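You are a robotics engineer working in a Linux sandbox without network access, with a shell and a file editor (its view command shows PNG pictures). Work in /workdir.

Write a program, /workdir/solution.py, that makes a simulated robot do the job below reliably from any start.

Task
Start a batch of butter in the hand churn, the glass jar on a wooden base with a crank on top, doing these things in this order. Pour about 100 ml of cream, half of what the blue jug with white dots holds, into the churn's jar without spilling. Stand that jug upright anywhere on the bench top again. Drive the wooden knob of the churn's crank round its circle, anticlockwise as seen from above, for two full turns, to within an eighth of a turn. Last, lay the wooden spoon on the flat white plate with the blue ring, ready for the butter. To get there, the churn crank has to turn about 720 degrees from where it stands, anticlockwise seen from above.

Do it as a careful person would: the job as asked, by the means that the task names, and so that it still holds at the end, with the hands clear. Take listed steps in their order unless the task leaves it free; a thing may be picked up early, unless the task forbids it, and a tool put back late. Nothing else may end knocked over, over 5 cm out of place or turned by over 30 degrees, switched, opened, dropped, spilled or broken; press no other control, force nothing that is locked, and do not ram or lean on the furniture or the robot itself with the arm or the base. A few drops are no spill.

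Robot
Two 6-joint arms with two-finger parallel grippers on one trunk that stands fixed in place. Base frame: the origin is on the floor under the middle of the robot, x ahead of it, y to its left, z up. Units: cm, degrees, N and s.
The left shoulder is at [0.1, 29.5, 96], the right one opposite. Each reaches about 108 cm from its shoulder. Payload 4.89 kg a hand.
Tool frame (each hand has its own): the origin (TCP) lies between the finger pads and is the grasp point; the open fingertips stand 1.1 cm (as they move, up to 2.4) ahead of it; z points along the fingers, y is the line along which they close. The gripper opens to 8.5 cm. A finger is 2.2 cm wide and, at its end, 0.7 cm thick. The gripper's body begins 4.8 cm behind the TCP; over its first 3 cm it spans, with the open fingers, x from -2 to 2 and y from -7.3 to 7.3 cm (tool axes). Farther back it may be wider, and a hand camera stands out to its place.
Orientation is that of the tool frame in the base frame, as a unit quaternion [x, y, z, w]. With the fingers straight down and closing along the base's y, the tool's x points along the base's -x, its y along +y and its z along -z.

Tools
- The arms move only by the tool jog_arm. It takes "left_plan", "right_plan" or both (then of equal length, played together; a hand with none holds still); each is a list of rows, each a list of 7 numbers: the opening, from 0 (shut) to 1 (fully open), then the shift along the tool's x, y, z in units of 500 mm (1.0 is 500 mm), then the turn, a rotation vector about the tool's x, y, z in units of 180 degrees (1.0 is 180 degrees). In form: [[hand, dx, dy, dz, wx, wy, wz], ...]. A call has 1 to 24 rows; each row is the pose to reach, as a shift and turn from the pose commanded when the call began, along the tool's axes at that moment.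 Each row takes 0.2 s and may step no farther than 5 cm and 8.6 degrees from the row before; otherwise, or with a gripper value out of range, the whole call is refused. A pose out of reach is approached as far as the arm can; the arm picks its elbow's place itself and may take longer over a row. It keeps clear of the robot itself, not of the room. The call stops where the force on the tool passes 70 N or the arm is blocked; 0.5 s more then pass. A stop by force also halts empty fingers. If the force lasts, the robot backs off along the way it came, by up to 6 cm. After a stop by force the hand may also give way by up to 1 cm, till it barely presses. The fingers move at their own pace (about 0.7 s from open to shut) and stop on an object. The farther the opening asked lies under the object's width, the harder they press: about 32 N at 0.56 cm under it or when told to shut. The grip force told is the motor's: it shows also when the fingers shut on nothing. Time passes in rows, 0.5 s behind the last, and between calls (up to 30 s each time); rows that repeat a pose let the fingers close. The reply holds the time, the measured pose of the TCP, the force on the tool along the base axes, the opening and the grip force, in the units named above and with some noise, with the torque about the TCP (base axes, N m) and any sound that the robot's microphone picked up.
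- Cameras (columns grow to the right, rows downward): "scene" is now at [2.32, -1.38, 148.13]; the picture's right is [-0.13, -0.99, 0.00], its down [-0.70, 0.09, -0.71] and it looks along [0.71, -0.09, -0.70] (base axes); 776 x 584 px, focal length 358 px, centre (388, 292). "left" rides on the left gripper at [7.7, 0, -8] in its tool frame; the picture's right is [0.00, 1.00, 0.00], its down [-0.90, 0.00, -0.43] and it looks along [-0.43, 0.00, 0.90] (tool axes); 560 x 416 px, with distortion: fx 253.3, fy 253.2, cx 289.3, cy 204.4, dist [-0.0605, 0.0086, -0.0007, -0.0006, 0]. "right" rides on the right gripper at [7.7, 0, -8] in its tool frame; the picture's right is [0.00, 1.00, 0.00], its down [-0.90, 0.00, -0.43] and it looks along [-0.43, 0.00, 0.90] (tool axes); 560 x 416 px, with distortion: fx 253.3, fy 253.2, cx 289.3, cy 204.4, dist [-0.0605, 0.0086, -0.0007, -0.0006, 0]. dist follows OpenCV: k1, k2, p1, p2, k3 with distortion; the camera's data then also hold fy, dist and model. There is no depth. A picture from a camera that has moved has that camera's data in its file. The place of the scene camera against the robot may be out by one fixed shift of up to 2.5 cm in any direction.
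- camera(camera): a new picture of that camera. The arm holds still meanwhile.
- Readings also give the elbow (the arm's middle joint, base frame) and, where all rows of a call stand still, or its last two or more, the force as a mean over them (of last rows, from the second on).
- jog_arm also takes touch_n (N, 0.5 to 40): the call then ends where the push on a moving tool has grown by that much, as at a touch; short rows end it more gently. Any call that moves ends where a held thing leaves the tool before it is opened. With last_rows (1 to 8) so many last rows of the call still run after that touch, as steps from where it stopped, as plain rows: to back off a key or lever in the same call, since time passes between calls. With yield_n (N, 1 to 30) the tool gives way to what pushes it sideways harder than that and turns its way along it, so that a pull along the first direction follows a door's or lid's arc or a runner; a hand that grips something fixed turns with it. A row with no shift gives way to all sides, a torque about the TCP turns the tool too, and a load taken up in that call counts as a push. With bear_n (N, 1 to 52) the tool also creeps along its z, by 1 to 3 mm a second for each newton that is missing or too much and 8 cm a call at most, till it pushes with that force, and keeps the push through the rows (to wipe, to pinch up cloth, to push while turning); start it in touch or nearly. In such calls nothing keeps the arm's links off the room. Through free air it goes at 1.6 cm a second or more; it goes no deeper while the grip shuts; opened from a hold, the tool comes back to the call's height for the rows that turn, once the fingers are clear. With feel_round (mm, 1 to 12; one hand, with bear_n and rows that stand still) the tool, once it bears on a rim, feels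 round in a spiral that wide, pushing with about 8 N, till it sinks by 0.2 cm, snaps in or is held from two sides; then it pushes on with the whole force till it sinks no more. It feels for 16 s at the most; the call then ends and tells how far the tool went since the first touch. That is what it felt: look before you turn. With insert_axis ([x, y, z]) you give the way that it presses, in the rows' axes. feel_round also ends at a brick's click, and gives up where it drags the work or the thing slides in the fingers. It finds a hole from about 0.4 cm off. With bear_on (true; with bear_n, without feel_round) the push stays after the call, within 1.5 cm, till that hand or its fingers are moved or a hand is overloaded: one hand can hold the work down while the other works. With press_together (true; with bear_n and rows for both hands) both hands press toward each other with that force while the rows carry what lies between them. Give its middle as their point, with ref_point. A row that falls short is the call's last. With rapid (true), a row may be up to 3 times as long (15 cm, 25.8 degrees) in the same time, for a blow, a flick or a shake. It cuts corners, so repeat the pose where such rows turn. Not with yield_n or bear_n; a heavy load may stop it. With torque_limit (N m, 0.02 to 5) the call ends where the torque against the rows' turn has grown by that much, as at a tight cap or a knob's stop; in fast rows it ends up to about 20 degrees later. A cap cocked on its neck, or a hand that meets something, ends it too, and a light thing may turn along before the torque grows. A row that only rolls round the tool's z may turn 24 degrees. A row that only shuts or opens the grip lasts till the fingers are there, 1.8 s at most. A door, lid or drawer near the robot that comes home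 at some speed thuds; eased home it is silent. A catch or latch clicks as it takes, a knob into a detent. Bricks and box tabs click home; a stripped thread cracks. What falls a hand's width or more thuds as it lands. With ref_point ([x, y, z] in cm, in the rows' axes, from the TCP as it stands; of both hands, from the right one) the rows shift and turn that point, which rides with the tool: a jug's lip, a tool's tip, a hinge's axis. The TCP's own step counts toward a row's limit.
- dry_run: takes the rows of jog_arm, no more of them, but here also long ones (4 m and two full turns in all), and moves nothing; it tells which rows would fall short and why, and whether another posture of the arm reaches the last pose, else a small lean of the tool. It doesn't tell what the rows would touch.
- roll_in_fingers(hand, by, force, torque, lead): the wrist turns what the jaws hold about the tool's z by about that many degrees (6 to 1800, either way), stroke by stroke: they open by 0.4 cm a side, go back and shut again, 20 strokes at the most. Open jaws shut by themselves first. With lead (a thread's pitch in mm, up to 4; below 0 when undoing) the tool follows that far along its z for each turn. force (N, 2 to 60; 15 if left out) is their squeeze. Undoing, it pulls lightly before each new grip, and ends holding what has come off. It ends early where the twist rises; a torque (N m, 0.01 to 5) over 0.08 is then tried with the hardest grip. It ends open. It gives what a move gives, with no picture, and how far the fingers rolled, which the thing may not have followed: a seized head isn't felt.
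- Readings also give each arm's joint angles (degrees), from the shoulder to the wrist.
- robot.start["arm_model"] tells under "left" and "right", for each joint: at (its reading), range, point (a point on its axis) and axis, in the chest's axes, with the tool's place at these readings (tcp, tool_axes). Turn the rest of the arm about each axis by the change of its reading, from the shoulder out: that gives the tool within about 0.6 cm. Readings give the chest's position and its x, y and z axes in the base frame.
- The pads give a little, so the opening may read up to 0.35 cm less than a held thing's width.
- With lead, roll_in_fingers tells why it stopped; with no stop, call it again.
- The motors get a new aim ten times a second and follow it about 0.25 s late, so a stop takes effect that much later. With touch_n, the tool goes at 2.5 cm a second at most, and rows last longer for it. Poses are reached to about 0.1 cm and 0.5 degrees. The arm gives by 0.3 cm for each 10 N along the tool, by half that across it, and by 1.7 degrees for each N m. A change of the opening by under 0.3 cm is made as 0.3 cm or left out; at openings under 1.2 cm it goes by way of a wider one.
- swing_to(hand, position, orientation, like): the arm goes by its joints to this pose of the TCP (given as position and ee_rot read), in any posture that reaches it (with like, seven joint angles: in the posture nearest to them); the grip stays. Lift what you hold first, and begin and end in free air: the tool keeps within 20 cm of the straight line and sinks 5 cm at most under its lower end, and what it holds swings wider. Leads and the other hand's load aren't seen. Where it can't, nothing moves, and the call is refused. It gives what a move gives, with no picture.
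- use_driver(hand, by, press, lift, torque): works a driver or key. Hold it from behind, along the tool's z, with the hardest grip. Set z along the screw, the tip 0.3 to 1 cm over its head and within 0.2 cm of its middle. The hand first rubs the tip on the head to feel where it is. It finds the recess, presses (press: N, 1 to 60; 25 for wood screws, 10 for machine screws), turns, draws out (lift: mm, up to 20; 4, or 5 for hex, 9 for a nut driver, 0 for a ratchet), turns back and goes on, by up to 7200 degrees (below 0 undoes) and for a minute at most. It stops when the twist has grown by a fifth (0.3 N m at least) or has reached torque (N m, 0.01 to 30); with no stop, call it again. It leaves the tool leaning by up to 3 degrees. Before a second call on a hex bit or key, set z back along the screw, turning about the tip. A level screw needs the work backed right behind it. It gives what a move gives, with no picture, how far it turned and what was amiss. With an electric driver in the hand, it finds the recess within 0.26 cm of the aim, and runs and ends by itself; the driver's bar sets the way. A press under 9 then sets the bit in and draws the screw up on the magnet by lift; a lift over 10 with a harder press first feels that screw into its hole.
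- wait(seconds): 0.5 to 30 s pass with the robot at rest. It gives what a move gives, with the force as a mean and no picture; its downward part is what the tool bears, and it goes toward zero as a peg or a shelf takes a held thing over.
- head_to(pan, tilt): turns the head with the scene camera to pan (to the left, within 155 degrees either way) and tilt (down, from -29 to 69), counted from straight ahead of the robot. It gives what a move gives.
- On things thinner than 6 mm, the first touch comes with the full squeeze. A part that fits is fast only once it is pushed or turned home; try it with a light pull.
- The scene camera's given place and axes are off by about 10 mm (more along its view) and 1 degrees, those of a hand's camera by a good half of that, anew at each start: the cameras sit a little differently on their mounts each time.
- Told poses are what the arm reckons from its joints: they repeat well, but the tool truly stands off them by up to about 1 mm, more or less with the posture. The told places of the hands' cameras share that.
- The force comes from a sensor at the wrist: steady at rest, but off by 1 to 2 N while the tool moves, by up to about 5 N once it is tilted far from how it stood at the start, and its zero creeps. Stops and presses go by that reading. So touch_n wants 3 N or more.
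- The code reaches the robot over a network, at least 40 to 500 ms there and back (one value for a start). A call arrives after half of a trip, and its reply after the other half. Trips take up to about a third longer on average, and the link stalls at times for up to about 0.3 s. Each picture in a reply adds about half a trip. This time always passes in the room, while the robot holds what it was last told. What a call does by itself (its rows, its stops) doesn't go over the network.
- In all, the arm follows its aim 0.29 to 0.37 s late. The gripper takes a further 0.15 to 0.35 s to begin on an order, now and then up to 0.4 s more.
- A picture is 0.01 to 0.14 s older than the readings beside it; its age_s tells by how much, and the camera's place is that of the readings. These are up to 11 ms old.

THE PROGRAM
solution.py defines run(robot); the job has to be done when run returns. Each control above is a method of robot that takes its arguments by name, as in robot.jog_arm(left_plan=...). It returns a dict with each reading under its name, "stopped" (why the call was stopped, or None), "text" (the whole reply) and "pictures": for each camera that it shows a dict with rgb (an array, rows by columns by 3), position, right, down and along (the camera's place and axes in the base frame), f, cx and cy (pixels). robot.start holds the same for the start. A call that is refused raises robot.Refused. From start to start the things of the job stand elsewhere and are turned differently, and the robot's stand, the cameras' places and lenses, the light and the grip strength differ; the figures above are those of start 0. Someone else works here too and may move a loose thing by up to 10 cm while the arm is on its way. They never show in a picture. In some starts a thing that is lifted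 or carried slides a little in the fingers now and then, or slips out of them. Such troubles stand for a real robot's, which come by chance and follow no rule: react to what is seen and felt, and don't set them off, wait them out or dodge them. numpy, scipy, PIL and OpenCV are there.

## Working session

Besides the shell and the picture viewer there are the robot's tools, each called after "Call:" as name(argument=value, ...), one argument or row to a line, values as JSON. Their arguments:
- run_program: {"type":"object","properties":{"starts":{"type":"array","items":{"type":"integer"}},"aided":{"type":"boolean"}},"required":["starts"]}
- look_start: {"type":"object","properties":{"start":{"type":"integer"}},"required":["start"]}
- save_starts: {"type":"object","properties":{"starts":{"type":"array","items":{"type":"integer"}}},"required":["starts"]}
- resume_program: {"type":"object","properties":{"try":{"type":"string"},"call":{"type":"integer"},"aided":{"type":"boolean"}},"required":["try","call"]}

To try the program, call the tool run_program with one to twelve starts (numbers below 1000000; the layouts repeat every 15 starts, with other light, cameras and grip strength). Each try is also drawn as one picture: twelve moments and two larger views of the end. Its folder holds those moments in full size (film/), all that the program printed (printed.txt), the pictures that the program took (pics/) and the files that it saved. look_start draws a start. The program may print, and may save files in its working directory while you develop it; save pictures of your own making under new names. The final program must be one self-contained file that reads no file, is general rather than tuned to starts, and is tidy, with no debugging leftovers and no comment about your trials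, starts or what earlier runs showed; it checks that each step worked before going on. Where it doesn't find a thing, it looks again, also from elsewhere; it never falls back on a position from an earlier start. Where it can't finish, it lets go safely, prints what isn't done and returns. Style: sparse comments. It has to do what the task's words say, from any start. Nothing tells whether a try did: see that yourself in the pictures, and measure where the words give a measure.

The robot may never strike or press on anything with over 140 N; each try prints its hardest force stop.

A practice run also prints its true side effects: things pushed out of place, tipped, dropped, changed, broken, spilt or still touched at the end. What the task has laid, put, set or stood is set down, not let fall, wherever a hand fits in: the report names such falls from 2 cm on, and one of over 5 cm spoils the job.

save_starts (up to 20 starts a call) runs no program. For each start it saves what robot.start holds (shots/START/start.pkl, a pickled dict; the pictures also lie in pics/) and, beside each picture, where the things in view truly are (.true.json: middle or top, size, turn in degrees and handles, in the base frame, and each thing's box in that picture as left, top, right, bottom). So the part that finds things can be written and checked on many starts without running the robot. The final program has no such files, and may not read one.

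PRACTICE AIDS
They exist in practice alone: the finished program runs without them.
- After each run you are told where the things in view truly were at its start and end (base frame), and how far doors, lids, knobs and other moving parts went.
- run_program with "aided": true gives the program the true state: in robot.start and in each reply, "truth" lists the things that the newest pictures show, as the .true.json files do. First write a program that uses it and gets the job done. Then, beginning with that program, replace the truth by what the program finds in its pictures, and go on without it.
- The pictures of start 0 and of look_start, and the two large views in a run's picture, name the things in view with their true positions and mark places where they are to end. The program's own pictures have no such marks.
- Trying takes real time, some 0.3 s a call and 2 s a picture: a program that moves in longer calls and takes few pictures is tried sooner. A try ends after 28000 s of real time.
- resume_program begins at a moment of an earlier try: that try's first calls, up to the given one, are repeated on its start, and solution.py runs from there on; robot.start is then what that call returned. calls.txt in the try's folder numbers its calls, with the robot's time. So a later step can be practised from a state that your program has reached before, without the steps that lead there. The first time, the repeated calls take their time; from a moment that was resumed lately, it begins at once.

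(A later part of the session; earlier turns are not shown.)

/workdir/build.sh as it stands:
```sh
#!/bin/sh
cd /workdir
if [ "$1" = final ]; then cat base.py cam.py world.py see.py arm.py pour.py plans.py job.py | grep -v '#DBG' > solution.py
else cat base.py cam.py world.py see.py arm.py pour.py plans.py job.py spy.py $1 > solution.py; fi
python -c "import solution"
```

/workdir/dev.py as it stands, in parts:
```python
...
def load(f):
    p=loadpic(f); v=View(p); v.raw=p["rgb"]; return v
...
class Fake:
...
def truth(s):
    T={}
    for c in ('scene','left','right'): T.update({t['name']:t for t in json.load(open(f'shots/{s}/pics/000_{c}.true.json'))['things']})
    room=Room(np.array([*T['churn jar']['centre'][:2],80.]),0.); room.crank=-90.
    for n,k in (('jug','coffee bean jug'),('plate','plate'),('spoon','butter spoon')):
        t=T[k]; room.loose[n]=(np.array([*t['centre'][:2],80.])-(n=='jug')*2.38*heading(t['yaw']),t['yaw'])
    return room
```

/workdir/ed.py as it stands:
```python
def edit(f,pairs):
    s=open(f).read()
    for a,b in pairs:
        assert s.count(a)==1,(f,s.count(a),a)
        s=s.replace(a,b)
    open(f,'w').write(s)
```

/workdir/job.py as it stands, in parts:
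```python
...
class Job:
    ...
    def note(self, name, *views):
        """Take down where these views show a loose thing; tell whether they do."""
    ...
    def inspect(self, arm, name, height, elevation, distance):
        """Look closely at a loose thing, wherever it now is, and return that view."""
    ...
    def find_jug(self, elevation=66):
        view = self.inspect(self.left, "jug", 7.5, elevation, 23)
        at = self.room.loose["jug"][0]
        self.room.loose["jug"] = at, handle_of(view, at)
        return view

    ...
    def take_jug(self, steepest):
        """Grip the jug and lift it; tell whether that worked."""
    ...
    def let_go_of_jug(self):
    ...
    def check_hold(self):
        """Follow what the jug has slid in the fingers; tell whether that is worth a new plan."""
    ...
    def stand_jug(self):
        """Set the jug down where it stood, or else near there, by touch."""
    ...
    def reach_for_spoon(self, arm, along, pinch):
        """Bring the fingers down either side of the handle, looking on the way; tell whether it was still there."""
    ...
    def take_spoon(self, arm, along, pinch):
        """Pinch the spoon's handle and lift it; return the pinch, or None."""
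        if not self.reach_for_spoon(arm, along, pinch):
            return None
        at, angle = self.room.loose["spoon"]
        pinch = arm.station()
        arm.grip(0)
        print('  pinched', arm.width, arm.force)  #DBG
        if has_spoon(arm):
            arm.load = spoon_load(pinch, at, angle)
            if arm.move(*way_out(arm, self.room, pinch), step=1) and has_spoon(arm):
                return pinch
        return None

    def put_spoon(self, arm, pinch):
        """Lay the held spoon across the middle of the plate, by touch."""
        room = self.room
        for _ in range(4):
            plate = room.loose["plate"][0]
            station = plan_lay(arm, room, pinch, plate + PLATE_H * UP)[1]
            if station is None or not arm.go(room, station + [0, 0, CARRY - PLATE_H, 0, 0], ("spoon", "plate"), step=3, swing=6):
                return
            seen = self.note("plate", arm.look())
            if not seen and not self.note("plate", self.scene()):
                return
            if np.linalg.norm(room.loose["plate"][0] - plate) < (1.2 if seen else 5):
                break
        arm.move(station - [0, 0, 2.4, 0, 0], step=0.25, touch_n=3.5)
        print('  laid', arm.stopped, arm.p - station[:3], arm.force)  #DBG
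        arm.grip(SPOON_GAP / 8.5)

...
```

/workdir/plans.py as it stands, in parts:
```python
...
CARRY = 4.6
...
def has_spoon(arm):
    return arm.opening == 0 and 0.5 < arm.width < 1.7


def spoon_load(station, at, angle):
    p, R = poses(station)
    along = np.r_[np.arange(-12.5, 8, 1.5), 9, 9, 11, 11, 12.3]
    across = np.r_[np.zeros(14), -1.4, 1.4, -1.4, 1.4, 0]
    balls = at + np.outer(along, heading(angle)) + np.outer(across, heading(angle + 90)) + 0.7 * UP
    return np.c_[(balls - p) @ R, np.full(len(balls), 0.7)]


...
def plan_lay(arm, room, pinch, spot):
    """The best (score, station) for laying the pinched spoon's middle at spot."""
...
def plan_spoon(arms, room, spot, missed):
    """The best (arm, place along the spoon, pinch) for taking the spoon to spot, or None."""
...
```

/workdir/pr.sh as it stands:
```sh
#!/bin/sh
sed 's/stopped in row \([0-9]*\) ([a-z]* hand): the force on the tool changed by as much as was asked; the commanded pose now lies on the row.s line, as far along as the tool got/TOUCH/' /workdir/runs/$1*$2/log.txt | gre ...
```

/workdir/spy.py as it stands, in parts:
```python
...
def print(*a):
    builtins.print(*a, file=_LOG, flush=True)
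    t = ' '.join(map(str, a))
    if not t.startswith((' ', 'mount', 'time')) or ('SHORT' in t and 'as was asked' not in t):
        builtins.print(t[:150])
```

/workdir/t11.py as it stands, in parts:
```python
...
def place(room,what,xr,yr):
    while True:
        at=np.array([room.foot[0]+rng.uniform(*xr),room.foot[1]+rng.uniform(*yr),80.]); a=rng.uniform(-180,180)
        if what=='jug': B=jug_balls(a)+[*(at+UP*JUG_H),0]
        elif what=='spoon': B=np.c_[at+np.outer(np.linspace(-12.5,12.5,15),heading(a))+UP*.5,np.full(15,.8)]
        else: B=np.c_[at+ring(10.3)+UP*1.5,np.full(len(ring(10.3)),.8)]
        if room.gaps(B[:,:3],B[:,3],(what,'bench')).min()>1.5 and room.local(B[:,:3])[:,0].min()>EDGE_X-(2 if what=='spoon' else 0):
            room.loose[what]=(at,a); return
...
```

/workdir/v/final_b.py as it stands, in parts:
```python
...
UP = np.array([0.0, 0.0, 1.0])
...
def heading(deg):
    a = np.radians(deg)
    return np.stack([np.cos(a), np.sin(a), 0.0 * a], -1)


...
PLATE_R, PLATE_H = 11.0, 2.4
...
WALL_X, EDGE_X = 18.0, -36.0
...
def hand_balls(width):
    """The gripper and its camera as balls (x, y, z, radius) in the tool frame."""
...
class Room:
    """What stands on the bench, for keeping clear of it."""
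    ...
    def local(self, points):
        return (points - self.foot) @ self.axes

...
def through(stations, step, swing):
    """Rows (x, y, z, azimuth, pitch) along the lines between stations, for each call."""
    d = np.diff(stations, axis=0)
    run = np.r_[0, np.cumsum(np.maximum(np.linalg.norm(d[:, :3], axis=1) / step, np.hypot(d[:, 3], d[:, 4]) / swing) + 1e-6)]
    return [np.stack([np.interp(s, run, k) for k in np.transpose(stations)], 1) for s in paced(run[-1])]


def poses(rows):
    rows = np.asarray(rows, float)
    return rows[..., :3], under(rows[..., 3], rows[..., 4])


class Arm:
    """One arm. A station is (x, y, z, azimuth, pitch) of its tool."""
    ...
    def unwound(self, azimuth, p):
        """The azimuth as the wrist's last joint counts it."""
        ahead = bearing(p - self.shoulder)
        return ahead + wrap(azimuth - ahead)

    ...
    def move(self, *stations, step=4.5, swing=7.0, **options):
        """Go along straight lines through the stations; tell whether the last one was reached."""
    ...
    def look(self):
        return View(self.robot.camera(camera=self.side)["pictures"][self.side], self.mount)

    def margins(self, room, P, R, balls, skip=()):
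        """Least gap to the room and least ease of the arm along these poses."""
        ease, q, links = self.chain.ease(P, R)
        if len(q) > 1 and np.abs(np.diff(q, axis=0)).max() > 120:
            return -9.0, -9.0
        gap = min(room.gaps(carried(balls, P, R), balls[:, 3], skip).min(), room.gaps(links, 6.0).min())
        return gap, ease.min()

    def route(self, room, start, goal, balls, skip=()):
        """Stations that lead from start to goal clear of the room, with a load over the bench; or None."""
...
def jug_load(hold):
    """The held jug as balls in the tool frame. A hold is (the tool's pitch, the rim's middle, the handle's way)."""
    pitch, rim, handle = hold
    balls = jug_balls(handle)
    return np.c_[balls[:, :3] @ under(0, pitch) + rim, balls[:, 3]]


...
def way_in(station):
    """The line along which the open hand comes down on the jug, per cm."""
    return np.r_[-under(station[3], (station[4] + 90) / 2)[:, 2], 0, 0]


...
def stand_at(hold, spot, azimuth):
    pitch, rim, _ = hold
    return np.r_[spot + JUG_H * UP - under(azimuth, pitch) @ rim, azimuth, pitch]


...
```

```bash
cd /workdir && python - <<'E'
import json,glob
for s in range(15):
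    f=sorted(glob.glob(f'shots/{s}/pics/*scene*.true.json'))
    if not f: f=sorted(glob.glob(f'shots/{s}/**/*.true.json',recursive=True))
    d=json.load(open(f[0]))
    d=d if isinstance(d,list) else d.get('things',d)
    o={t['name']:t for t in d}
    print(s,{k:(o[k]['centre'][:2],o[k]['yaw']) for k in ('churn jar','coffee bean jug','butter spoon','plate') if k in o})
E
```

```text
0 {'churn jar': ([93.0, 10.0], -90.0), 'coffee bean jug': ([78.8, 29.0], 155.0), 'butter spoon': ([63.1, 8.0], 169.0), 'plate': ([75.3, -22.1], -110.0)}
1 {'churn jar': ([83.0, 10.0], -90.0), 'coffee bean jug': ([68.3, 32.5], 71.0), 'butter spoon': ([58.2, 9.5], 136.0), 'plate': ([71.6, -16.5], -174.0)}
2 {'churn jar': ([93.0, 10.0], -90.0), 'coffee bean jug': ([57.9, 25.7], 86.0), 'butter spoon': ([61.9, 8.3], 39.0), 'plate': ([79.0, -24.8], 154.0)}
3 {'churn jar': ([88.0, 15.0], -90.0), 'coffee bean jug': ([81.3, 33.0], -141.0), 'butter spoon': ([60.5, 13.4], 171.0), 'plate': ([65.0, -24.8], -122.0)}
4 {'churn jar': ([88.0, 15.0], -90.0), 'coffee bean jug': ([53.6, 42.5], 85.0), 'butter spoon': ([69.7, 36.5], -123.0), 'plate': ([80.8, -7.6], 64.0)}
5 {'churn jar': ([93.0, 5.0], -90.0), 'coffee bean jug': ([86.2, 24.9], 36.0), 'butter spoon': ([59.3, 33.8], 106.0), 'plate': ([69.2, -33.9], -119.0)}
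6 {'churn jar': ([83.0, 15.0], -90.0), 'coffee bean jug': ([57.3, 32.0], 28.0), 'butter spoon': ([55.5, 13.6], 18.0), 'plate': ([73.6, -8.6], 179.0)}
7 {'churn jar': ([93.0, 10.0], -90.0), 'coffee bean jug': ([75.6, 33.6], -67.0), 'butter spoon': ([63.7, 8.4], -2.0), 'plate': ([88.7, -12.0], 79.0)}
8 {'churn jar': ([88.0, 10.0], -90.0), 'coffee bean jug': ([70.4, 39.2], 144.0), 'butter spoon': ([62.3, 24.8], 10.0), 'plate': ([61.0, -6.8], 25.0)}
9 {'churn jar': ([93.0, 10.0], -90.0), 'coffee bean jug': ([82.4, 32.9], -144.0), 'butter spoon': ([59.9, 19.6], -84.0), 'plate': ([81.9, -29.3], 103.0)}
10 {'churn jar': ([83.0, 5.0], -90.0), 'coffee bean jug': ([50.8, 38.2], -130.0), 'butter spoon': ([57.2, 1.8], -9.0), 'plate': ([62.3, -23.9], -119.0)}
11 {'churn jar': ([88.0, 15.0], -90.0), 'coffee bean jug': ([54.6, 37.2], 69.0), 'butter spoon': ([71.5, 21.9], 79.0), 'plate': ([62.9, -15.8], 126.0)}
12 {'churn jar': ([83.0, 10.0], -90.0), 'coffee bean jug': ([64.1, 4.4], -169.0), 'butter spoon': ([70.5, 27.8], 93.0), 'plate': ([68.7, -26.7], 72.0)}
13 {'churn jar': ([93.0, 10.0], -90.0), 'coffee bean jug': ([78.0, 25.9], 10.0), 'butter spoon': ([63.0, 12.3], 0.0), 'plate': ([70.0, -14.0], -102.0)}
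14 {'churn jar': ([88.0, 5.0], -90.0), 'coffee bean jug': ([69.1, 28.4], -157.0), 'butter spoon': ([65.0, 9.8], -7.0), 'plate': ([75.4, -24.4], -84.0)}
```

```bash
cd /workdir && python - <<'E'
from ed import edit
edit('job.py',[
("""        if not self.reach_for_spoon(arm, along, pinch):
            return None
""","""        if not self.reach_for_spoon(arm, along, pinch):
            print("the spoon was not reached where it had been seen")
            return None
"""),
("""            if arm.move(*way_out(arm, self.room, pinch), step=1) and has_spoon(arm):
                return pinch
        return None
""","""            if arm.move(*way_out(arm, self.room, pinch), step=1) and has_spoon(arm):
                return pinch
        print("the spoon did not come up with the fingers")
        return None
"""),
("""            seen = self.note("plate", arm.look())
""","""            if not has_spoon(arm):
                print("the spoon slipped out of the fingers")
                return
            seen = self.note("plate", arm.look())
"""),
])
E
cat > ex7.py <<'E'

def PICK(job, steps):
    def overhang():
        arm, room = job.left, job.room
        job.inspect(arm, "spoon", 0.5, 62, 36)
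        for _ in range(4):
            job.find_jug()
            if job.take_jug(70):
                break
        job.check_hold()
        at, angle = room.loose["spoon"]
        balls = np.vstack([hand_balls(8.5), jug_load(job.hold)])
        opts = []
        for s in (-10, -8):
            for handle in angle + np.array([90, -90, 70, -70, 110, -110]):
                spot = at + s * heading(angle) - 6.0 * heading(handle)
                az = arm.unwound(handle - job.hold[2], spot)
                st = stand_at(job.hold, spot, az)
                gap, ease = arm.margins(room, *poses(st + np.outer([0, 4], way_in(st))), balls, ("jug", "bench"))
                if ease > 0 and gap > 0.2 and room.local(spot)[0] > EDGE_X + 4:
                    opts.append((gap - 0.01 * abs(az), spot, handle))
        if not opts:
            print('no overhang possible')
        else:
            _, spot, handle = max(opts, key=lambda o: o[0])
            print('overhang', spot, handle)
            room.loose["jug"] = spot, handle
        job.stand_jug()
        job.let_go_of_jug()
        job.find_jug()
    return steps[:1] + [("overhang", overhang)] + steps[3:]

_wo = way_out
def way_out(arm, room, pinch):
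    w = _wo(arm, room, pinch)
    print('way_out', (w[-1] - pinch)[:3], room.loose)
    return w
E
./build.sh ex7.py && echo built
```

```text
built
```

Call:
run_program(
  starts=[4,6,8,11,12],
  aided=true,
)

```text
start 4: the program ran to its end; ended at 104 s after 50 calls; force stops 0; side effects: none; picture: runs/023_start4/film.png
truly, at the start (base frame, cm): coffee bean jug middle [53.6, 42.5, 84.5], turned 85.0 degrees; churn jar middle [88.0, 15.0, 89.3], turned -90.0 degrees; dairy bench top [79.0, -27.0, 80.0], turned -90.0 degrees; churn crank middle [88.0, 11.9, 98.8], turned to 0.0 degrees (shut 0.0, open 360.0); butter spoon middle [69.7, 36.5, 80.4], turned -123.0 degrees; plate middle [80.8, -7.6, 81.2], turned 64.0 degrees
truly, at the end (base frame, cm): coffee bean jug middle [76.1, 40.7, 84.5], turned 129.0 degrees; churn jar middle [88.0, 15.0, 89.3], turned -90.0 degrees; dairy bench top [79.0, -27.0, 80.0], turned -90.0 degrees; churn crank middle [88.0, 11.9, 98.8], turned to 0.0 degrees (shut 0.0, open 360.0); butter spoon middle [80.2, -7.0, 82.8], turned -168.0 degrees; plate middle [80.8, -7.6, 81.2], turned 64.0 degrees; separator cock middle [75.3, 64.6, 112.2], turned to 0.0 degrees (shut 0.0, open 90.0); incubator knob middle [76.7, -57.0, 107.5], turned to 0.0 degrees (shut 0.0, open 200.0)
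truly, parts that move: churn crank turns from 0 (shut) to 360 (open) degrees: 0 at the start, 0 to 0 on the way, 0 at the end; incubator knob turns from 0 (shut) to 200 (open) degrees: 0 at the start, 0 to 0 on the way, 0 at the end; separator crank turns from 0 (shut) to 360 (open) degrees: 0 at the start, 0 to 0 on the way, 0 at the end; first dairy drawer slides from 0 (shut) to 374 (open) mm: -0 at the start, -0 to -0 on the way, -0 at the end; second dairy drawer slides from 0 (shut) to 374 (open) mm: -0 at the start, -0 to -0 on the way, -0 at the end; cheese press lever turns from 0 (shut) to 108 (open) degrees: -0 at the start, -0 to -0 on the way, -0 at the end; separator cock turns from 0 (shut) to 90 (open) degrees: 0 at the start, 0 to 0 on the way, 0 at the end
overhang [77.52 38.59 80.  ] 127.72299431537652
spoon 45.0 cm from the middle of the plate
way_out [-5.66 -5.66  4.6 ] {'jug': (array([77.29, 38.91, 80.  ]), 126.0), 'plate': (array([80.42, -7.05, 80.  ]), -3.042529781856163e-12), 'spoon': (
spoon 0.5 cm from the middle of the plate

start 6: the program ran to its end; ended at 132 s after 65 calls; force stops 0; side effects: none; picture: runs/023_start6/film.png
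truly, at the start (base frame, cm): coffee bean jug middle [57.3, 32.0, 84.5], turned 28.0 degrees; churn jar middle [83.0, 15.0, 89.3], turned -90.0 degrees; dairy bench top [74.0, -27.0, 80.0], turned -90.0 degrees; churn crank middle [83.0, 11.9, 98.8], turned to 0.0 degrees (shut 0.0, open 360.0); butter spoon middle [55.5, 13.6, 80.4], turned 18.0 degrees; plate middle [73.6, -8.6, 81.2], turned 179.0 degrees
truly, at the end (base frame, cm): coffee bean jug middle [50.1, 8.5, 84.5], turned 126.0 degrees; churn jar middle [83.0, 15.0, 89.3], turned -90.0 degrees; dairy bench top [74.0, -27.0, 80.0], turned -90.0 degrees; churn crank middle [83.0, 11.9, 98.8], turned to 0.0 degrees (shut 0.0, open 360.0); butter spoon middle [73.4, -8.5, 82.8], turned 17.0 degrees; plate middle [73.6, -8.6, 81.2], turned 179.0 degrees; separator cock middle [70.3, 64.6, 112.2], turned to 0.0 degrees (shut 0.0, open 90.0); incubator knob middle [71.7, -57.0, 107.5], turned to 0.0 degrees (shut 0.0, open 200.0)
truly, parts that move: churn crank turns from 0 (shut) to 360 (open) degrees: 0 at the start, 0 to 0 on the way, 0 at the end; incubator knob turns from 0 (shut) to 200 (open) degrees: 0 at the start, 0 to 0 on the way, 0 at the end; separator crank turns from 0 (shut) to 360 (open) degrees: 0 at the start, 0 to 0 on the way, 0 at the end; separator cock turns from 0 (shut) to 90 (open) degrees: 0 at the start, 0 to 0 on the way, 0 at the end; first dairy drawer slides from 0 (shut) to 374 (open) mm: -0 at the start, -0 to -0 on the way, -0 at the end; second dairy drawer slides from 0 (shut) to 374 (open) mm: -0 at the start, -0 to -0 on the way, -0 at the end; cheese press lever turns from 0 (shut) to 108 (open) degrees: -0 at the start, -0 to -0 on the way, -0 at the end
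overhang [51.41  6.29 80.  ] 127.83702793116373
spoon 28.5 cm from the middle of the plate
way_out [5.66 5.66 4.6 ] {'jug': (array([51.42,  6.55, 80.  ]), 126.0), 'plate': (array([73.52, -8.48, 80.  ]), -5.943778042447113e-12), 'spoon': (arr
spoon 30.1 cm from the middle of the plate
way_out [-4.   0.   4.6] {'jug': (array([51.42,  6.55, 80.  ]), 126.0), 'plate': (array([73.38, -8.53, 80.  ]), -7.91742264567532e-11), 'spoon': (arra
spoon 0.2 cm from the middle of the plate

start 8: the program ran to its end; ended at 85 s after 49 calls; force stops 0; side effects: none; picture: runs/023_start8/film.png
truly, at the start (base frame, cm): coffee bean jug middle [70.4, 39.2, 84.5], turned 144.0 degrees; churn jar middle [88.0, 10.0, 89.3], turned -90.0 degrees; dairy bench top [79.0, -32.0, 80.0], turned -90.0 degrees; churn crank middle [88.0, 6.9, 98.8], turned to 0.0 degrees (shut 0.0, open 360.0); butter spoon middle [62.3, 24.8, 80.4], turned 10.0 degrees; plate middle [61.0, -6.8, 81.2], turned 25.0 degrees
truly, at the end (base frame, cm): coffee bean jug middle [56.1, 20.1, 84.5], turned 124.0 degrees; churn jar middle [88.0, 10.0, 89.3], turned -90.0 degrees; dairy bench top [79.0, -32.0, 80.0], turned -90.0 degrees; churn crank middle [88.0, 6.9, 98.8], turned to 0.0 degrees (shut 0.0, open 360.0); butter spoon middle [60.9, -6.3, 82.8], turned 11.0 degrees; plate middle [61.0, -6.8, 81.2], turned 25.0 degrees; separator cock middle [75.3, 59.6, 112.2], turned to 0.0 degrees (shut 0.0, open 90.0)
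truly, parts that move: churn crank turns from 0 (shut) to 360 (open) degrees: 0 at the start, 0 to 0 on the way, 0 at the end; separator crank turns from 0 (shut) to 360 (open) degrees: 0 at the start, 0 to 0 on the way, 0 at the end; separator cock turns from 0 (shut) to 90 (open) degrees: 0 at the start, 0 to 0 on the way, 0 at the end; first dairy drawer slides from 0 (shut) to 374 (open) mm: -0 at the start, -0 to -0 on the way, -0 at the end; second dairy drawer slides from 0 (shut) to 374 (open) mm: -0 at the start, -0 to -0 on the way, -0 at the end
overhang [57.47 18.21 80.  ] 120.59030634884947
spoon 31.2 cm from the middle of the plate
way_out [0.  8.  4.6] {'jug': (array([57.46, 18.28, 80.  ]), 123.0), 'plate': (array([61.07, -6.39, 80.  ]), 2.391156822669757e-11), 'spoon': (array([
spoon 0.3 cm from the middle of the plate

start 11: the program ran to its end; ended at 107 s after 51 calls; force stops 0; side effects: none; picture: runs/023_start11/film.png
truly, at the start (base frame, cm): coffee bean jug middle [54.6, 37.2, 84.5], turned 69.0 degrees; churn jar middle [88.0, 15.0, 89.3], turned -90.0 degrees; dairy bench top [79.0, -27.0, 80.0], turned -90.0 degrees; churn crank middle [88.0, 11.9, 98.8], turned to 0.0 degrees (shut 0.0, open 360.0); butter spoon middle [71.5, 21.9, 80.4], turned 79.0 degrees; plate middle [62.9, -15.8, 81.2], turned 126.0 degrees
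truly, at the end (base frame, cm): coffee bean jug middle [67.0, 12.6, 84.5], turned -4.0 degrees; churn jar middle [88.0, 15.0, 89.3], turned -90.0 degrees; dairy bench top [79.0, -27.0, 80.0], turned -90.0 degrees; churn crank middle [88.0, 11.9, 98.8], turned to 0.0 degrees (shut 0.0, open 360.0); butter spoon middle [62.8, -15.2, 82.8], turned 79.0 degrees; plate middle [62.9, -15.8, 81.2], turned 126.0 degrees; incubator knob middle [76.7, -57.0, 107.5], turned to 0.0 degrees (shut 0.0, open 200.0); separator cock middle [75.3, 64.6, 112.2], turned to 0.0 degrees (shut 0.0, open 90.0)
truly, parts that move: churn crank turns from 0 (shut) to 360 (open) degrees: 0 at the start, 0 to 0 on the way, 0 at the end; incubator knob turns from 0 (shut) to 200 (open) degrees: 0 at the start, 0 to 0 on the way, 0 at the end; separator crank turns from 0 (shut) to 360 (open) degrees: 0 at the start, 0 to 0 on the way, 0 at the end; separator cock turns from 0 (shut) to 90 (open) degrees: 0 at the start, 0 to 0 on the way, 0 at the end; first dairy drawer slides from 0 (shut) to 374 (open) mm: -0 at the start, -0 to -0 on the way, -0 at the end; second dairy drawer slides from 0 (shut) to 374 (open) mm: -0 at the start, -0 to -0 on the way, -0 at the end
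overhang [64.01 13.14 80.  ] 8.352624389883175
spoon 38.1 cm from the middle of the plate
way_out [5.66 5.66 4.6 ] {'jug': (array([64.63, 12.93, 80.  ]), 354.0), 'plate': (array([ 62.8 , -15.29,  80.  ]), 5.929116606642257e-12), 'spoon': (a
spoon 0.4 cm from the middle of the plate

start 12: the program ran to its end; ended at 125 s after 67 calls; force stops 0; side effects: none; picture: runs/023_start12/film.png
truly, at the start (base frame, cm): coffee bean jug middle [64.1, 4.4, 84.5], turned -169.0 degrees; churn jar middle [83.0, 10.0, 89.3], turned -90.0 degrees; dairy bench top [74.0, -32.0, 80.0], turned -90.0 degrees; churn crank middle [83.0, 6.9, 98.8], turned to 0.0 degrees (shut 0.0, open 360.0); butter spoon middle [70.5, 27.8, 80.4], turned 93.0 degrees; plate middle [68.7, -26.7, 81.2], turned 72.0 degrees
truly, at the end (base frame, cm): coffee bean jug middle [64.1, 4.3, 84.5], turned -165.0 degrees; churn jar middle [83.0, 10.0, 89.3], turned -90.0 degrees; dairy bench top [74.0, -32.0, 80.0], turned -90.0 degrees; churn crank middle [83.0, 6.9, 98.8], turned to 0.0 degrees (shut 0.0, open 360.0); butter spoon middle [68.4, -25.7, 82.8], turned 49.0 degrees; plate middle [68.7, -26.7, 81.2], turned 72.0 degrees; separator cock middle [70.3, 59.6, 112.2], turned to 0.0 degrees (shut 0.0, open 90.0)
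truly, parts that move: churn crank turns from 0 (shut) to 360 (open) degrees: 0 at the start, 0 to 0 on the way, 0 at the end; incubator knob turns from 0 (shut) to 200 (open) degrees: 0 at the start, 0 to 0 on the way, 0 at the end; separator crank turns from 0 (shut) to 360 (open) degrees: 0 at the start, 0 to 0 on the way, 0 at the end; separator cock turns from 0 (shut) to 90 (open) degrees: 0 at the start, 0 to 0 on the way, 0 at the end; second dairy drawer slides from 0 (shut) to 374 (open) mm: -0 at the start, -0 to -0 on the way, -0 at the end; first dairy drawer slides from 0 (shut) to 374 (open) mm: -0 at the start, -0 to -0 on the way, -0 at the end; third dairy drawer slides from 0 (shut) to 374 (open) mm: 0 at the start, 0 to 0 on the way, 0 at the end; cheese press lever turns from 0 (shut) to 108 (open) degrees: -0 at the start, -0 to -0 on the way, -0 at the end
no overhang possible
spoon 53.8 cm from the middle of the plate
way_out [0.  0.  4.6] {'jug': (array([66.06,  5.13, 80.  ]), 198.0), 'plate': (array([ 68.35, -26.01,  80.  ]), -2.373218345462727e-11), 'spoon': (arr
  SHORT left 66.6 stopped in row 5 (left hand): the held thing left the tool; the commanded pose is now the measured one [61.84 33.43 93.45] [58.54 10
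spoon 55.6 cm from the middle of the plate
way_out [0.  0.  4.6] {'jug': (array([66.09,  5.17, 80.  ]), 198.0), 'plate': (array([ 68.3 , -25.94,  80.  ]), -1.0378639517584102e-11), 'spoon': (ar
spoon 1.0 cm from the middle of the plate
```

```bash
cd /workdir && ./pr.sh 023 _start6 | tail -40; echo ======; ./pr.sh 023 _start12 | tail -30; echo; cat runs/023_start6/calls.txt | tail -42 | cut -c1-200
```

```text
  hold 7.12 [ 0.08  0.12  0.09  0.23 -2.06  0.23] 0.71 TRUE rim [-2.41  0.1  -2.  ] tilt 0 handle 48
  lowest 80.01271785240174
  see jug [0.24] [51.4   6.48 79.96] 0.48620213140317503 ERR [-0.1  -0.09] -125.5 z 80.0 tilt 0
time 52.5
  see spoon [0.79] [55.38 13.49 80.02] 17.915747996757126 ERR [-0.12 -0.11] -0.1 z 80.0 tilt 0
  see jug [0.4] [51.42  6.55 79.99] 0.5386356949197135 ERR [-0.08 -0.02] -125.5 z 80.0 tilt 0
  see plate [0.74] [73.52 -8.48 80.06] -5.943778042447113e-12 ERR [-0.08  0.12] -179.0 z 80.0 tilt 0
  see spoon [0.79] [55.38 13.49 80.02] 17.915747996757126 ERR [-0.12 -0.11] -0.1 z 80.0 tilt 0
spoon 28.5 cm from the middle of the plate
  spoon plan right (1, array([ 56.64,  13.9 ,  82.4 ,  17.92, 100.  ]))
  near 0.92 49 [ 0.   -0.    0.03] 17.694804706370018
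  at ERR [-0.12 -0.11] -0.3 z 80.0 tilt 0
  near 0.88 47 [0.06 0.05 0.  ] 17.58988340014063
  at ERR [-0.06 -0.06] -0.4 z 80.0 tilt 0
  touch TOUCH [ 0.03 -0.03  0.08] [-0.3  0.1  0.3]
  pinched 1.2 [ 0.14  0.   -0.12]
way_out [5.66 5.66 4.6 ] {'jug': (array([51.42,  6.55, 80.  ]), 126.0), 'plate': (array([73.52, -8.48, 80.  ]), -5.943778042447113e-12), 'spoon': (array([55.44, 13.54, 80.  ]), 17.58988340014063)}
  see spoon [0.76] [61.13 18.95 80.  ] 17.53088567910333 ERR [ 0.03 -0.25] -0.5 z 80.0 tilt 0
  see jug [0.13] [51.44  6.45 80.  ] 0.02062469043333115 ERR [-0.06 -0.12] -126.0 z 80.0 tilt 0
  see plate [0.37] [73.38 -8.53 80.04] -7.91742264567532e-11 ERR [-0.22  0.07] -179.0 z 80.0 tilt 0
  see spoon [0.76] [61.13 18.95 80.  ] 17.53088567910333 ERR [ 0.03 -0.25] -0.5 z 80.0 tilt 0
spoon 30.1 cm from the middle of the plate
  spoon plan right (1, array([62.08, 19.25, 82.26, 17.53, 90.  ]))
  near 0.82 49 [0.01 0.16 0.  ] 17.485753967261488
  at ERR [ 0.03 -0.1 ] -0.5 z 80.0 tilt 0
  near 0.81 43 [0.01 0.01 0.03] 17.24160103984083
  at ERR [ 0.04 -0.09] -0.8 z 80.0 tilt 0
  touch TOUCH [-0.07  0.02  0.07] [ 0.  -0.2  1.2]
  pinched 1.2 [-0.2  -0.03  0.53]
way_out [-4.   0.   4.6] {'jug': (array([51.42,  6.55, 80.  ]), 126.0), 'plate': (array([73.38, -8.53, 80.  ]), -7.91742264567532e-11), 'spoon': (array([61.14, 19.11, 80.  ]), 17.24160103984083)}
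  see plate [0.35] [73.48 -8.67 80.06] 5.460652452473884e-12 ERR [-0.12 -0.07] -179.0 z 80.0 tilt 0
  laid TOUCH [0.02 0.   0.02] [0.1 0.1 0.8]
  see spoon [0.8] [75.45 -7.8  80.01] 16.97273992235988 ERR [2.05 0.7 ] -0.0 z 82.4 tilt 0
  see spoon [0.88] [73.36 -8.64 82.28] 16.801272628569247 ERR [-0.04 -0.14] -0.2 z 82.4 tilt 0
  see jug [0.4] [51.53  6.29 79.98] -0.45363396653362353 ERR [ 0.04 -0.28] -126.5 z 80.0 tilt 0
  see plate [0.62] [73.39 -8.84 80.09] 5.1988591374455526e-11 ERR [-0.21 -0.24] -179.0 z 80.0 tilt 0
  see spoon [0.8] [75.45 -7.8  80.01] 16.97273992235988 ERR [2.05 0.7 ] -0.0 z 82.4 tilt 0
  see spoon [0.88] [73.36 -8.64 82.28] 16.801272628569247 ERR [-0.04 -0.14] -0.2 z 82.4 tilt 0
spoon 0.2 cm from the middle of the plate
time 124.5
======
  near 1.0 49 [-0.02 -0.08  0.02] 92.82869650695038
  at ERR [-0.07 -0.03] -0.2 z 80.0 tilt 0
  touch TOUCH [ 0.   -0.07  0.08] [-0.2  0.   0.8]
  pinched 1.2 [-0.03  0.67  0.12]
way_out [0.  0.  4.6] {'jug': (array([66.06,  5.13, 80.  ]), 198.0), 'plate': (array([ 68.35, -26.01,  80.  ]), -2.373218345462727e-11), 'spoon': (array([70.43, 27.77, 80.  ]), 92.82869650695038)}
  SHORT left 66.6 stopped in row 5 (left hand): the held thing left the tool; the commanded pose is now the measured one [61.84 33.43 93.45] [58.54 10.3  96.23] 7.327643146474242 [ 0.4  0.1 -0.8]
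  see spoon [0.81] [66.82 29.57 79.98] 94.2251674966636 ERR [-0.38 -0.03] 0.2 z 80.0 tilt 0
  see spoon [0.79] [66.87 29.59 79.98] 94.33143091000872 ERR [-0.33 -0.01] 0.3 z 80.0 tilt 0
  see jug [0.52] [66.09  5.17 79.98] -0.7521013300127006 ERR [-0.31  0.25] 164.2 z 80.0 tilt 0
  see plate [0.17] [ 68.3  -25.94  80.  ] -1.0378639517584102e-11 ERR [-0.4   0.76] -72.0 z 80.0 tilt 0
  see spoon [0.79] [66.87 29.59 79.98] 94.33143091000872 ERR [-0.33 -0.01] 0.3 z 80.0 tilt 0
spoon 55.6 cm from the middle of the plate
  spoon plan right (-2, array([67.09, 26.67, 82.45, 94.33, 60.  ]))
  near 1.0 37 [ 0.25 -0.22 -0.  ] 94.00337854463888
  at ERR [-0.08 -0.22] 0.0 z 80.0 tilt 0
  near 0.99 43 [-0.01  0.01  0.01] 94.29487409843983
  at ERR [-0.09 -0.21] 0.3 z 80.0 tilt 0
  touch TOUCH [-0.04 -0.01  0.06] [ 2.  -0.3  1.2]
  pinched 1.2 [ 1.68 -0.26  0.5 ]
way_out [0.  0.  4.6] {'jug': (array([66.09,  5.17, 80.  ]), 198.0), 'plate': (array([ 68.3 , -25.94,  80.  ]), -1.0378639517584102e-11), 'spoon': (array([67.11, 29.39, 80.  ]), 94.29487409843983)}
  see plate [0.43] [ 68.47 -26.9   79.99] -6.788032176437683e-11 ERR [-0.23 -0.2 ] -72.0 z 80.0 tilt 0
  laid TOUCH [-0.12 -0.    0.03] [2.  0.7 2.4]
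  see spoon [0.78] [ 70.22 -24.65  80.01] 48.74268158989069 ERR [1.82 1.05] -0.3 z 82.4 tilt 0
  see spoon [0.91] [ 68.33 -25.75  82.27] 48.800681500541685 ERR [-0.07 -0.05] -0.2 z 82.4 tilt 0
  see jug [0.48] [66.25  4.88 79.97] -0.9356967692498659 ERR [-0.15 -0.04] 164.1 z 80.0 tilt 0
  see plate [0.6] [ 68.44 -26.75  80.08] 3.5650646591915466e-11 ERR [-0.26 -0.05] -72.0 z 80.0 tilt 0
  see spoon [0.78] [ 70.22 -24.65  80.01] 48.74268158989069 ERR [1.82 1.05] -0.3 z 82.4 tilt 0
  see spoon [0.91] [ 68.33 -25.75  82.27] 48.800681500541685 ERR [-0.07 -0.05] -0.2 z 82.4 tilt 0
spoon 1.0 cm from the middle of the plate
time 118.5

24 43.2 s camera
25 45.1 s jog_arm
26 47.5 s jog_arm
27 52.5 s jog_arm
28 52.8 s camera
29 54.8 s jog_arm
30 55.1 s camera
31 59.1 s jog_arm
32 63.5 s jog_arm
33 63.8 s camera
34 66.0 s jog_arm
35 66.2 s camera
36 68.5 s jog_arm
37 71.1 s jog_arm
38 72.5 s jog_arm
39 74.2 s jog_arm
40 78.1 s jog_arm
41 81.8 s jog_arm
42 83.4 s jog_arm
43 85.5 s jog_arm
44 87.5 s jog_arm
45 90.0 s jog_arm
46 90.3 s camera
47 93.7 s jog_arm
48 93.9 s camera
49 96.1 s jog_arm
50 96.4 s camera
51 98.7 s jog_arm
52 101.2 s jog_arm
53 102.7 s jog_arm
54 104.5 s jog_arm
55 107.6 s jog_arm
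56 113.2 s jog_arm
57 113.4 s camera
58 116.9 s jog_arm
59 118.5 s jog_arm
60 120.4 s jog_arm
61 122.4 s jog_arm
62 124.5 s jog_arm
63 124.7 s camera
64 128.0 s jog_arm
65 131.5 s jog_arm
```

View /workdir/runs/023_start6/film.png

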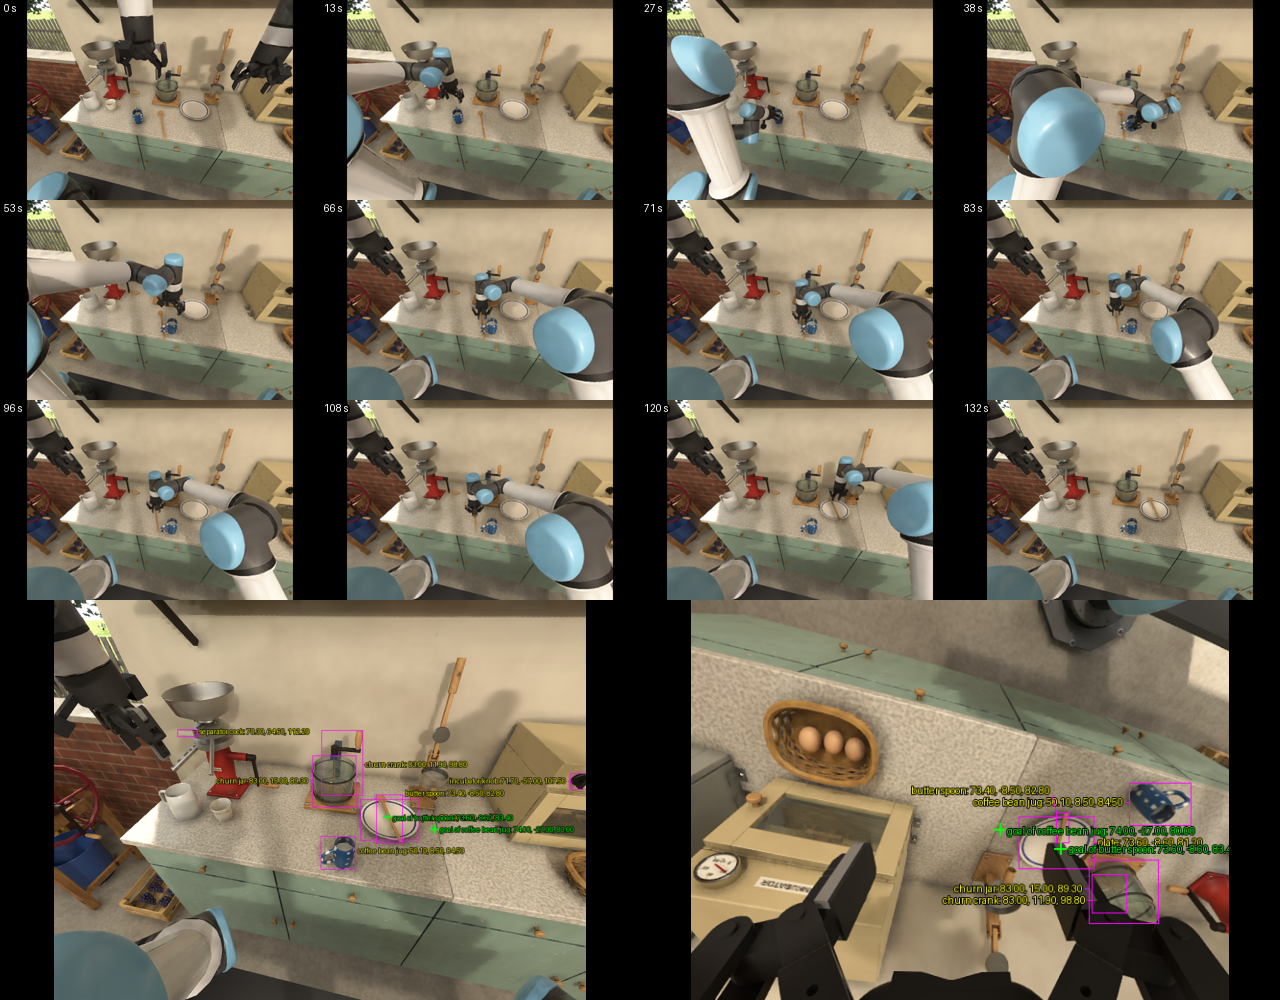

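```bash
cd /workdir && sed -n 1,40p t12.py; cat > t14.py <<'E'
from t12 import *
room=truth(6)
room.loose={'jug': (np.array([51.42,  6.55, 80.  ]), 126.0), 'plate': (np.array([73.52, -8.48, 80.  ]), 0.0), 'spoon': (np.array([55.44, 13.54, 80.  ]), 17.59)}
A=arms[1]; pinch=np.array([ 56.64,  13.9 ,  82.5 ,  17.6, 100.  ]); sp,a=room.loose['spoon']
A.load=spoon_load(pinch,sp,a)
lay=plan_lay(A,room,pinch,room.loose['plate'][0]+PLATE_H*UP); print(lay)
way=way_out(A,room,pinch); print(way)
B=np.vstack([hand_balls(1.2),A.load]); s,g=way[-1],lay[1]+[0,0,CARRY-PLATE_H,0,0]
print([A.margins(room,*poses([x]),B,('spoon','plate')) for x in (s,g)])
print(A.route(room,s,g,B,('spoon','plate')))
for z in (0,4,9,15,22,30):
    a_,b_=s+[0,0,z,0,0],g+[0,0,z,0,0]
    print(z,[np.round(A.margins(room,*poses(np.vstack(through(w,2,6))),B,('spoon','plate')),2) for w in ([s,a_],[a_,b_],[b_,g])])
E
python t14.py
```

```text
from dev import *
import re
F=Fake(0); arms=Arm(F,'left'),Arm(F,'right')
def cases(kind):
    for l in open('/tmp/j.txt').read().split('\n')+open('/tmp/s.txt').read().split('\n'):
        if f"['{kind}']" in l:
            n=[float(x) for x in re.findall(r'-?\d+\.?\d*',l[l.index('foot'):])]
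            room=Room(np.array([n[0],n[1],80.]),0.); room.crank=-90.
            room.loose={'jug':(room.foot+[n[2],n[3],0],n[4]),'spoon':(room.foot+[n[5],n[6],0],n[7]),'plate':(room.foot+[n[8],n[9],0],0)}
            yield l,room
if __name__=='__main__':
  for l,room in cases('spooncarry'):
    sp,a=room.loose['spoon']
    A,_,pinch=plan_spoon(arms,room,room.loose['plate'][0]+PLATE_H*UP,[])
    A.load=spoon_load(pinch,sp,a); lay=plan_lay(A,room,pinch,room.loose['plate'][0]+PLATE_H*UP)[1]
    B=np.vstack([hand_balls(1.2),A.load]); s,g=pinch+[0,0,CARRY,0,0],lay+[0,0,CARRY-PLATE_H,0,0]
    w=A.route(room,s,g,B,('spoon','plate')); A.load=A.load[:0]
    if w is None:
        print(A.side,s.round(0),g.round(0),*[np.round(A.margins(room,*poses([x]),B,('spoon','plate')),1) for x in (s,g)],'|',*[np.round(A.margins(room,*poses(np.vstack(through([s,s+[0,0,z,0,0],g+[0,0,z,0,0],g],2,6))),B,('spoon','plate')),1) for z in (4,9,15)])
(np.float64(5.9296), array([ 74.72,  -8.12,  84.9 ,  17.6 , 100.  ]))
[[ 56.64  13.9   83.1   17.6  100.  ]
 [ 56.64  21.9   83.1   17.6  100.  ]
 [ 56.64  21.9   87.1   17.6  100.  ]]
[(np.float64(4.304222889262465), np.float64(5.431880472284388)), (np.float64(4.4935002403600635), np.float64(9.596257180443683))]
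[array([ 56.64,  21.9 , 102.1 ,  17.6 , 100.  ]), array([ 74.72,  -8.12, 102.1 ,  17.6 , 100.  ]), array([ 74.72,  -8.12,  87.1 ,  17.6 , 100.  ])]
0 [array([4.3 , 5.43]), array([-3.53,  5.64]), array([4.49, 9.6 ])]
4 [array([4.2 , 4.46]), array([-1.31,  4.66]), array([4.49, 8.69])]
9 [array([4.17, 2.98]), array([-1.31,  3.18]), array([4.49, 7.19])]
15 [array([4.17, 0.82]), array([2.8 , 1.01]), array([4.49, 4.97])]
22 [array([ 4.17, -2.17]), array([ 1.88, -1.98]), array([4.49, 1.86])]
30 [array([ 4.17, -6.14]), array([ 3.55, -5.97]), array([ 4.49, -2.26])]
```

```bash
cd /workdir && sed -i 's/^B=np.vstack/way[-1][:2]=pinch[:2]+5.66\nB=np.vstack/' t14.py && python t14.py
```

```text
(np.float64(5.9296), array([ 74.72,  -8.12,  84.9 ,  17.6 , 100.  ]))
[[ 56.64  13.9   83.1   17.6  100.  ]
 [ 56.64  21.9   83.1   17.6  100.  ]
 [ 56.64  21.9   87.1   17.6  100.  ]]
[(np.float64(1.9786671067690984), np.float64(3.400091173344859)), (np.float64(4.4935002403600635), np.float64(9.596257180443683))]
None
0 [array([1.98, 3.4 ]), array([-3.56,  3.63]), array([4.49, 9.6 ])]
4 [array([1.81, 2.45]), array([-3.56,  2.68]), array([4.49, 8.69])]
9 [array([1.75, 1.  ]), array([-3.2 ,  1.23]), array([4.49, 7.19])]
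15 [array([ 1.75, -1.1 ]), array([ 2.8 , -0.88]), array([4.49, 4.97])]
22 [array([ 1.75, -4.03]), array([ 0.47, -3.82]), array([4.49, 1.86])]
30 [array([ 1.75, -7.93]), array([ 2.65, -7.73]), array([ 4.49, -2.26])]
```

```bash
cd /workdir && cat t11.py; nproc; wc -l /tmp/s.txt /tmp/j.txt
```

```text
from dev import *
import sys,time
seed=int(sys.argv[1]); rng=np.random.default_rng(seed)
F=Fake(0); arms=Arm(F,'left'),Arm(F,'right'); L=arms[0]
def place(room,what,xr,yr):
    while True:
        at=np.array([room.foot[0]+rng.uniform(*xr),room.foot[1]+rng.uniform(*yr),80.]); a=rng.uniform(-180,180)
        if what=='jug': B=jug_balls(a)+[*(at+UP*JUG_H),0]
        elif what=='spoon': B=np.c_[at+np.outer(np.linspace(-12.5,12.5,15),heading(a))+UP*.5,np.full(15,.8)]
        else: B=np.c_[at+ring(10.3)+UP*1.5,np.full(len(ring(10.3)),.8)]
        if room.gaps(B[:,:3],B[:,3],(what,'bench')).min()>1.5 and room.local(B[:,:3])[:,0].min()>EDGE_X-(2 if what=='spoon' else 0):
            room.loose[what]=(at,a); return
cnt={}
for k in range(int(sys.argv[2])):
    room=Room(np.array([rng.choice([83,88,93.]),rng.choice([5,10,15.]),80]),0.); room.crank=-90.
    place(room,'plate',(-28,0),(-45,-10)); place(room,'jug',(-34,0),(-15,35)); place(room,'spoon',(-35,-12),(-12,32))
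    at,h=room.loose['jug']; why=[]
    t=time.time()
    if next(L.viewpoints(room,at+7.5*UP,66,23),None) is None: why.append('jugview')
    st=plan_jug(L,room,73,[])
    if st is None: why.append('jug')
    else:
        vw=next(L.viewpoints(room,at+7.5*UP,66,23),None)
        if vw is not None and L.route(room,vw,st+12*way_in(st),hand_balls(8.5)) is None: why.append('jugapproach')
        hold=hold_of(st,at,h); plan=plan_pour(L,room,hold,73)[1]
        goal=np.r_[pour_path(hold,*plan,np.zeros(1))[0][0],plan[1],hold[0]]
        L.load=jug_load(hold); B=np.vstack([hand_balls(6.8),L.load])
        if L.route(room,st+[0,0,3.5,0,0],goal,B,('jug',)) is None: why.append('carry')
        s0=next(stands(L,room,hold,at,h-hold[2]),None)
        if s0 is None or L.route(room,goal,s0[1]+[0,0,3,0,0],B,('jug',)) is None: why.append('back')
        L.load=L.load[:0]
    if plan_crank(L,room) is None: why.append('crank')
    sp,a=room.loose['spoon']
    if next(L.viewpoints(room,sp+.5*UP,62,36),None) is None: why.append('spoonview')
    pl=plan_spoon(arms,room,room.loose['plate'][0]+PLATE_H*UP,[])
    if pl is None: why.append('spoon')
    else:
        A,_,pinch=pl; A.load=spoon_load(pinch,sp,a); lay=plan_lay(A,room,pinch,room.loose['plate'][0]+PLATE_H*UP)[1]
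        if A.route(room,pinch+[0,0,CARRY,0,0],lay+[0,0,CARRY-PLATE_H,0,0],np.vstack([hand_balls(1.2),A.load]),('spoon','plate')) is None: why.append('spooncarry')
        A.load=A.load[:0]
        if next(A.viewpoints(room,room.loose['plate'][0]+.5*UP,62,36),None) is None: why.append('plateview')
    for w in why: cnt[w]=cnt.get(w,0)+1
    if why: print(k,why,'foot',room.foot[:2],'jug',room.local(at)[:2].round(0),round(h),'spoon',room.local(sp)[:2].round(0),round(a),'plate',room.local(room.loose['plate'][0])[:2].round(0),round(time.time()-t,1),flush=True)
print(cnt)
2
  13 /tmp/s.txt
  10 /tmp/j.txt
  23 total
```

```bash
cd /workdir && cat > t15.py <<'E'
from dev import *
import sys,time,pickle
src=open('t11.py').read()
seed=int(sys.argv[1]); rng=np.random.default_rng(seed)
F=Fake(0); arms=Arm(F,'left'),Arm(F,'right')
exec(src[src.index('def place'):src.index('cnt={}')])
out=[]
for k in range(int(sys.argv[2])):
    room=Room(np.array([rng.choice([83,88,93.]),rng.choice([5,10,15.]),80]),0.); room.crank=-90.
    place(room,'plate',(-28,0),(-45,-10)); place(room,'jug',(-34,0),(-15,35)); place(room,'spoon',(-35,-12),(-12,32))
    sp,a=room.loose['spoon']
    pl=plan_spoon(arms,room,room.loose['plate'][0]+PLATE_H*UP,[])
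    if pl is None: print(k,'noplan'); continue
    A,_,pinch=pl; A.load=spoon_load(pinch,sp,a); lay=plan_lay(A,room,pinch,room.loose['plate'][0]+PLATE_H*UP)[1]
    s=way_out(A,room,pinch)[-1]; g=lay+[0,0,CARRY-PLATE_H,0,0]
    if A.route(room,s,g,np.vstack([hand_balls(1.2),A.load]),('spoon','plate')) is None:
        print(k,A.side,s.round(0),g.round(0),(s-pinch)[:2].round(0),flush=True); out.append((room.foot,room.loose,A.side,A.load.copy(),s,g))
    A.load=A.load[:0]
pickle.dump(out,open(f'/tmp/c{seed}.pkl','wb'))
E
(OMP_NUM_THREADS=1 timeout 500 python t15.py 101 250 > /tmp/o1.txt &  OMP_NUM_THREADS=1 timeout 500 python t15.py 102 250 > /tmp/o2.txt; wait); cat /tmp/o1.txt /tmp/o2.txt
```

```text
167 noplan
226 left [71. 42. 87. 20. 90.] [ 68. -20.  87.  20.  90.] [-3.  3.]
15 noplan
72 left [ 66.  40.  87. -42. 110.] [ 73. -25.  87. 123. 110.] [-8.  0.]
101 noplan
114 left [67. 29. 87.  5. 80.] [ 71. -14.  87.   5.  80.] [0. 0.]
140 left [ 54.  36.  87.  72. 110.] [ 65. -11.  87.  72. 110.] [3. 3.]
159 left [ 83.  31.  87. -26. 100.] [ 72.  -6.  87.  19. 100.] [0. 0.]
```

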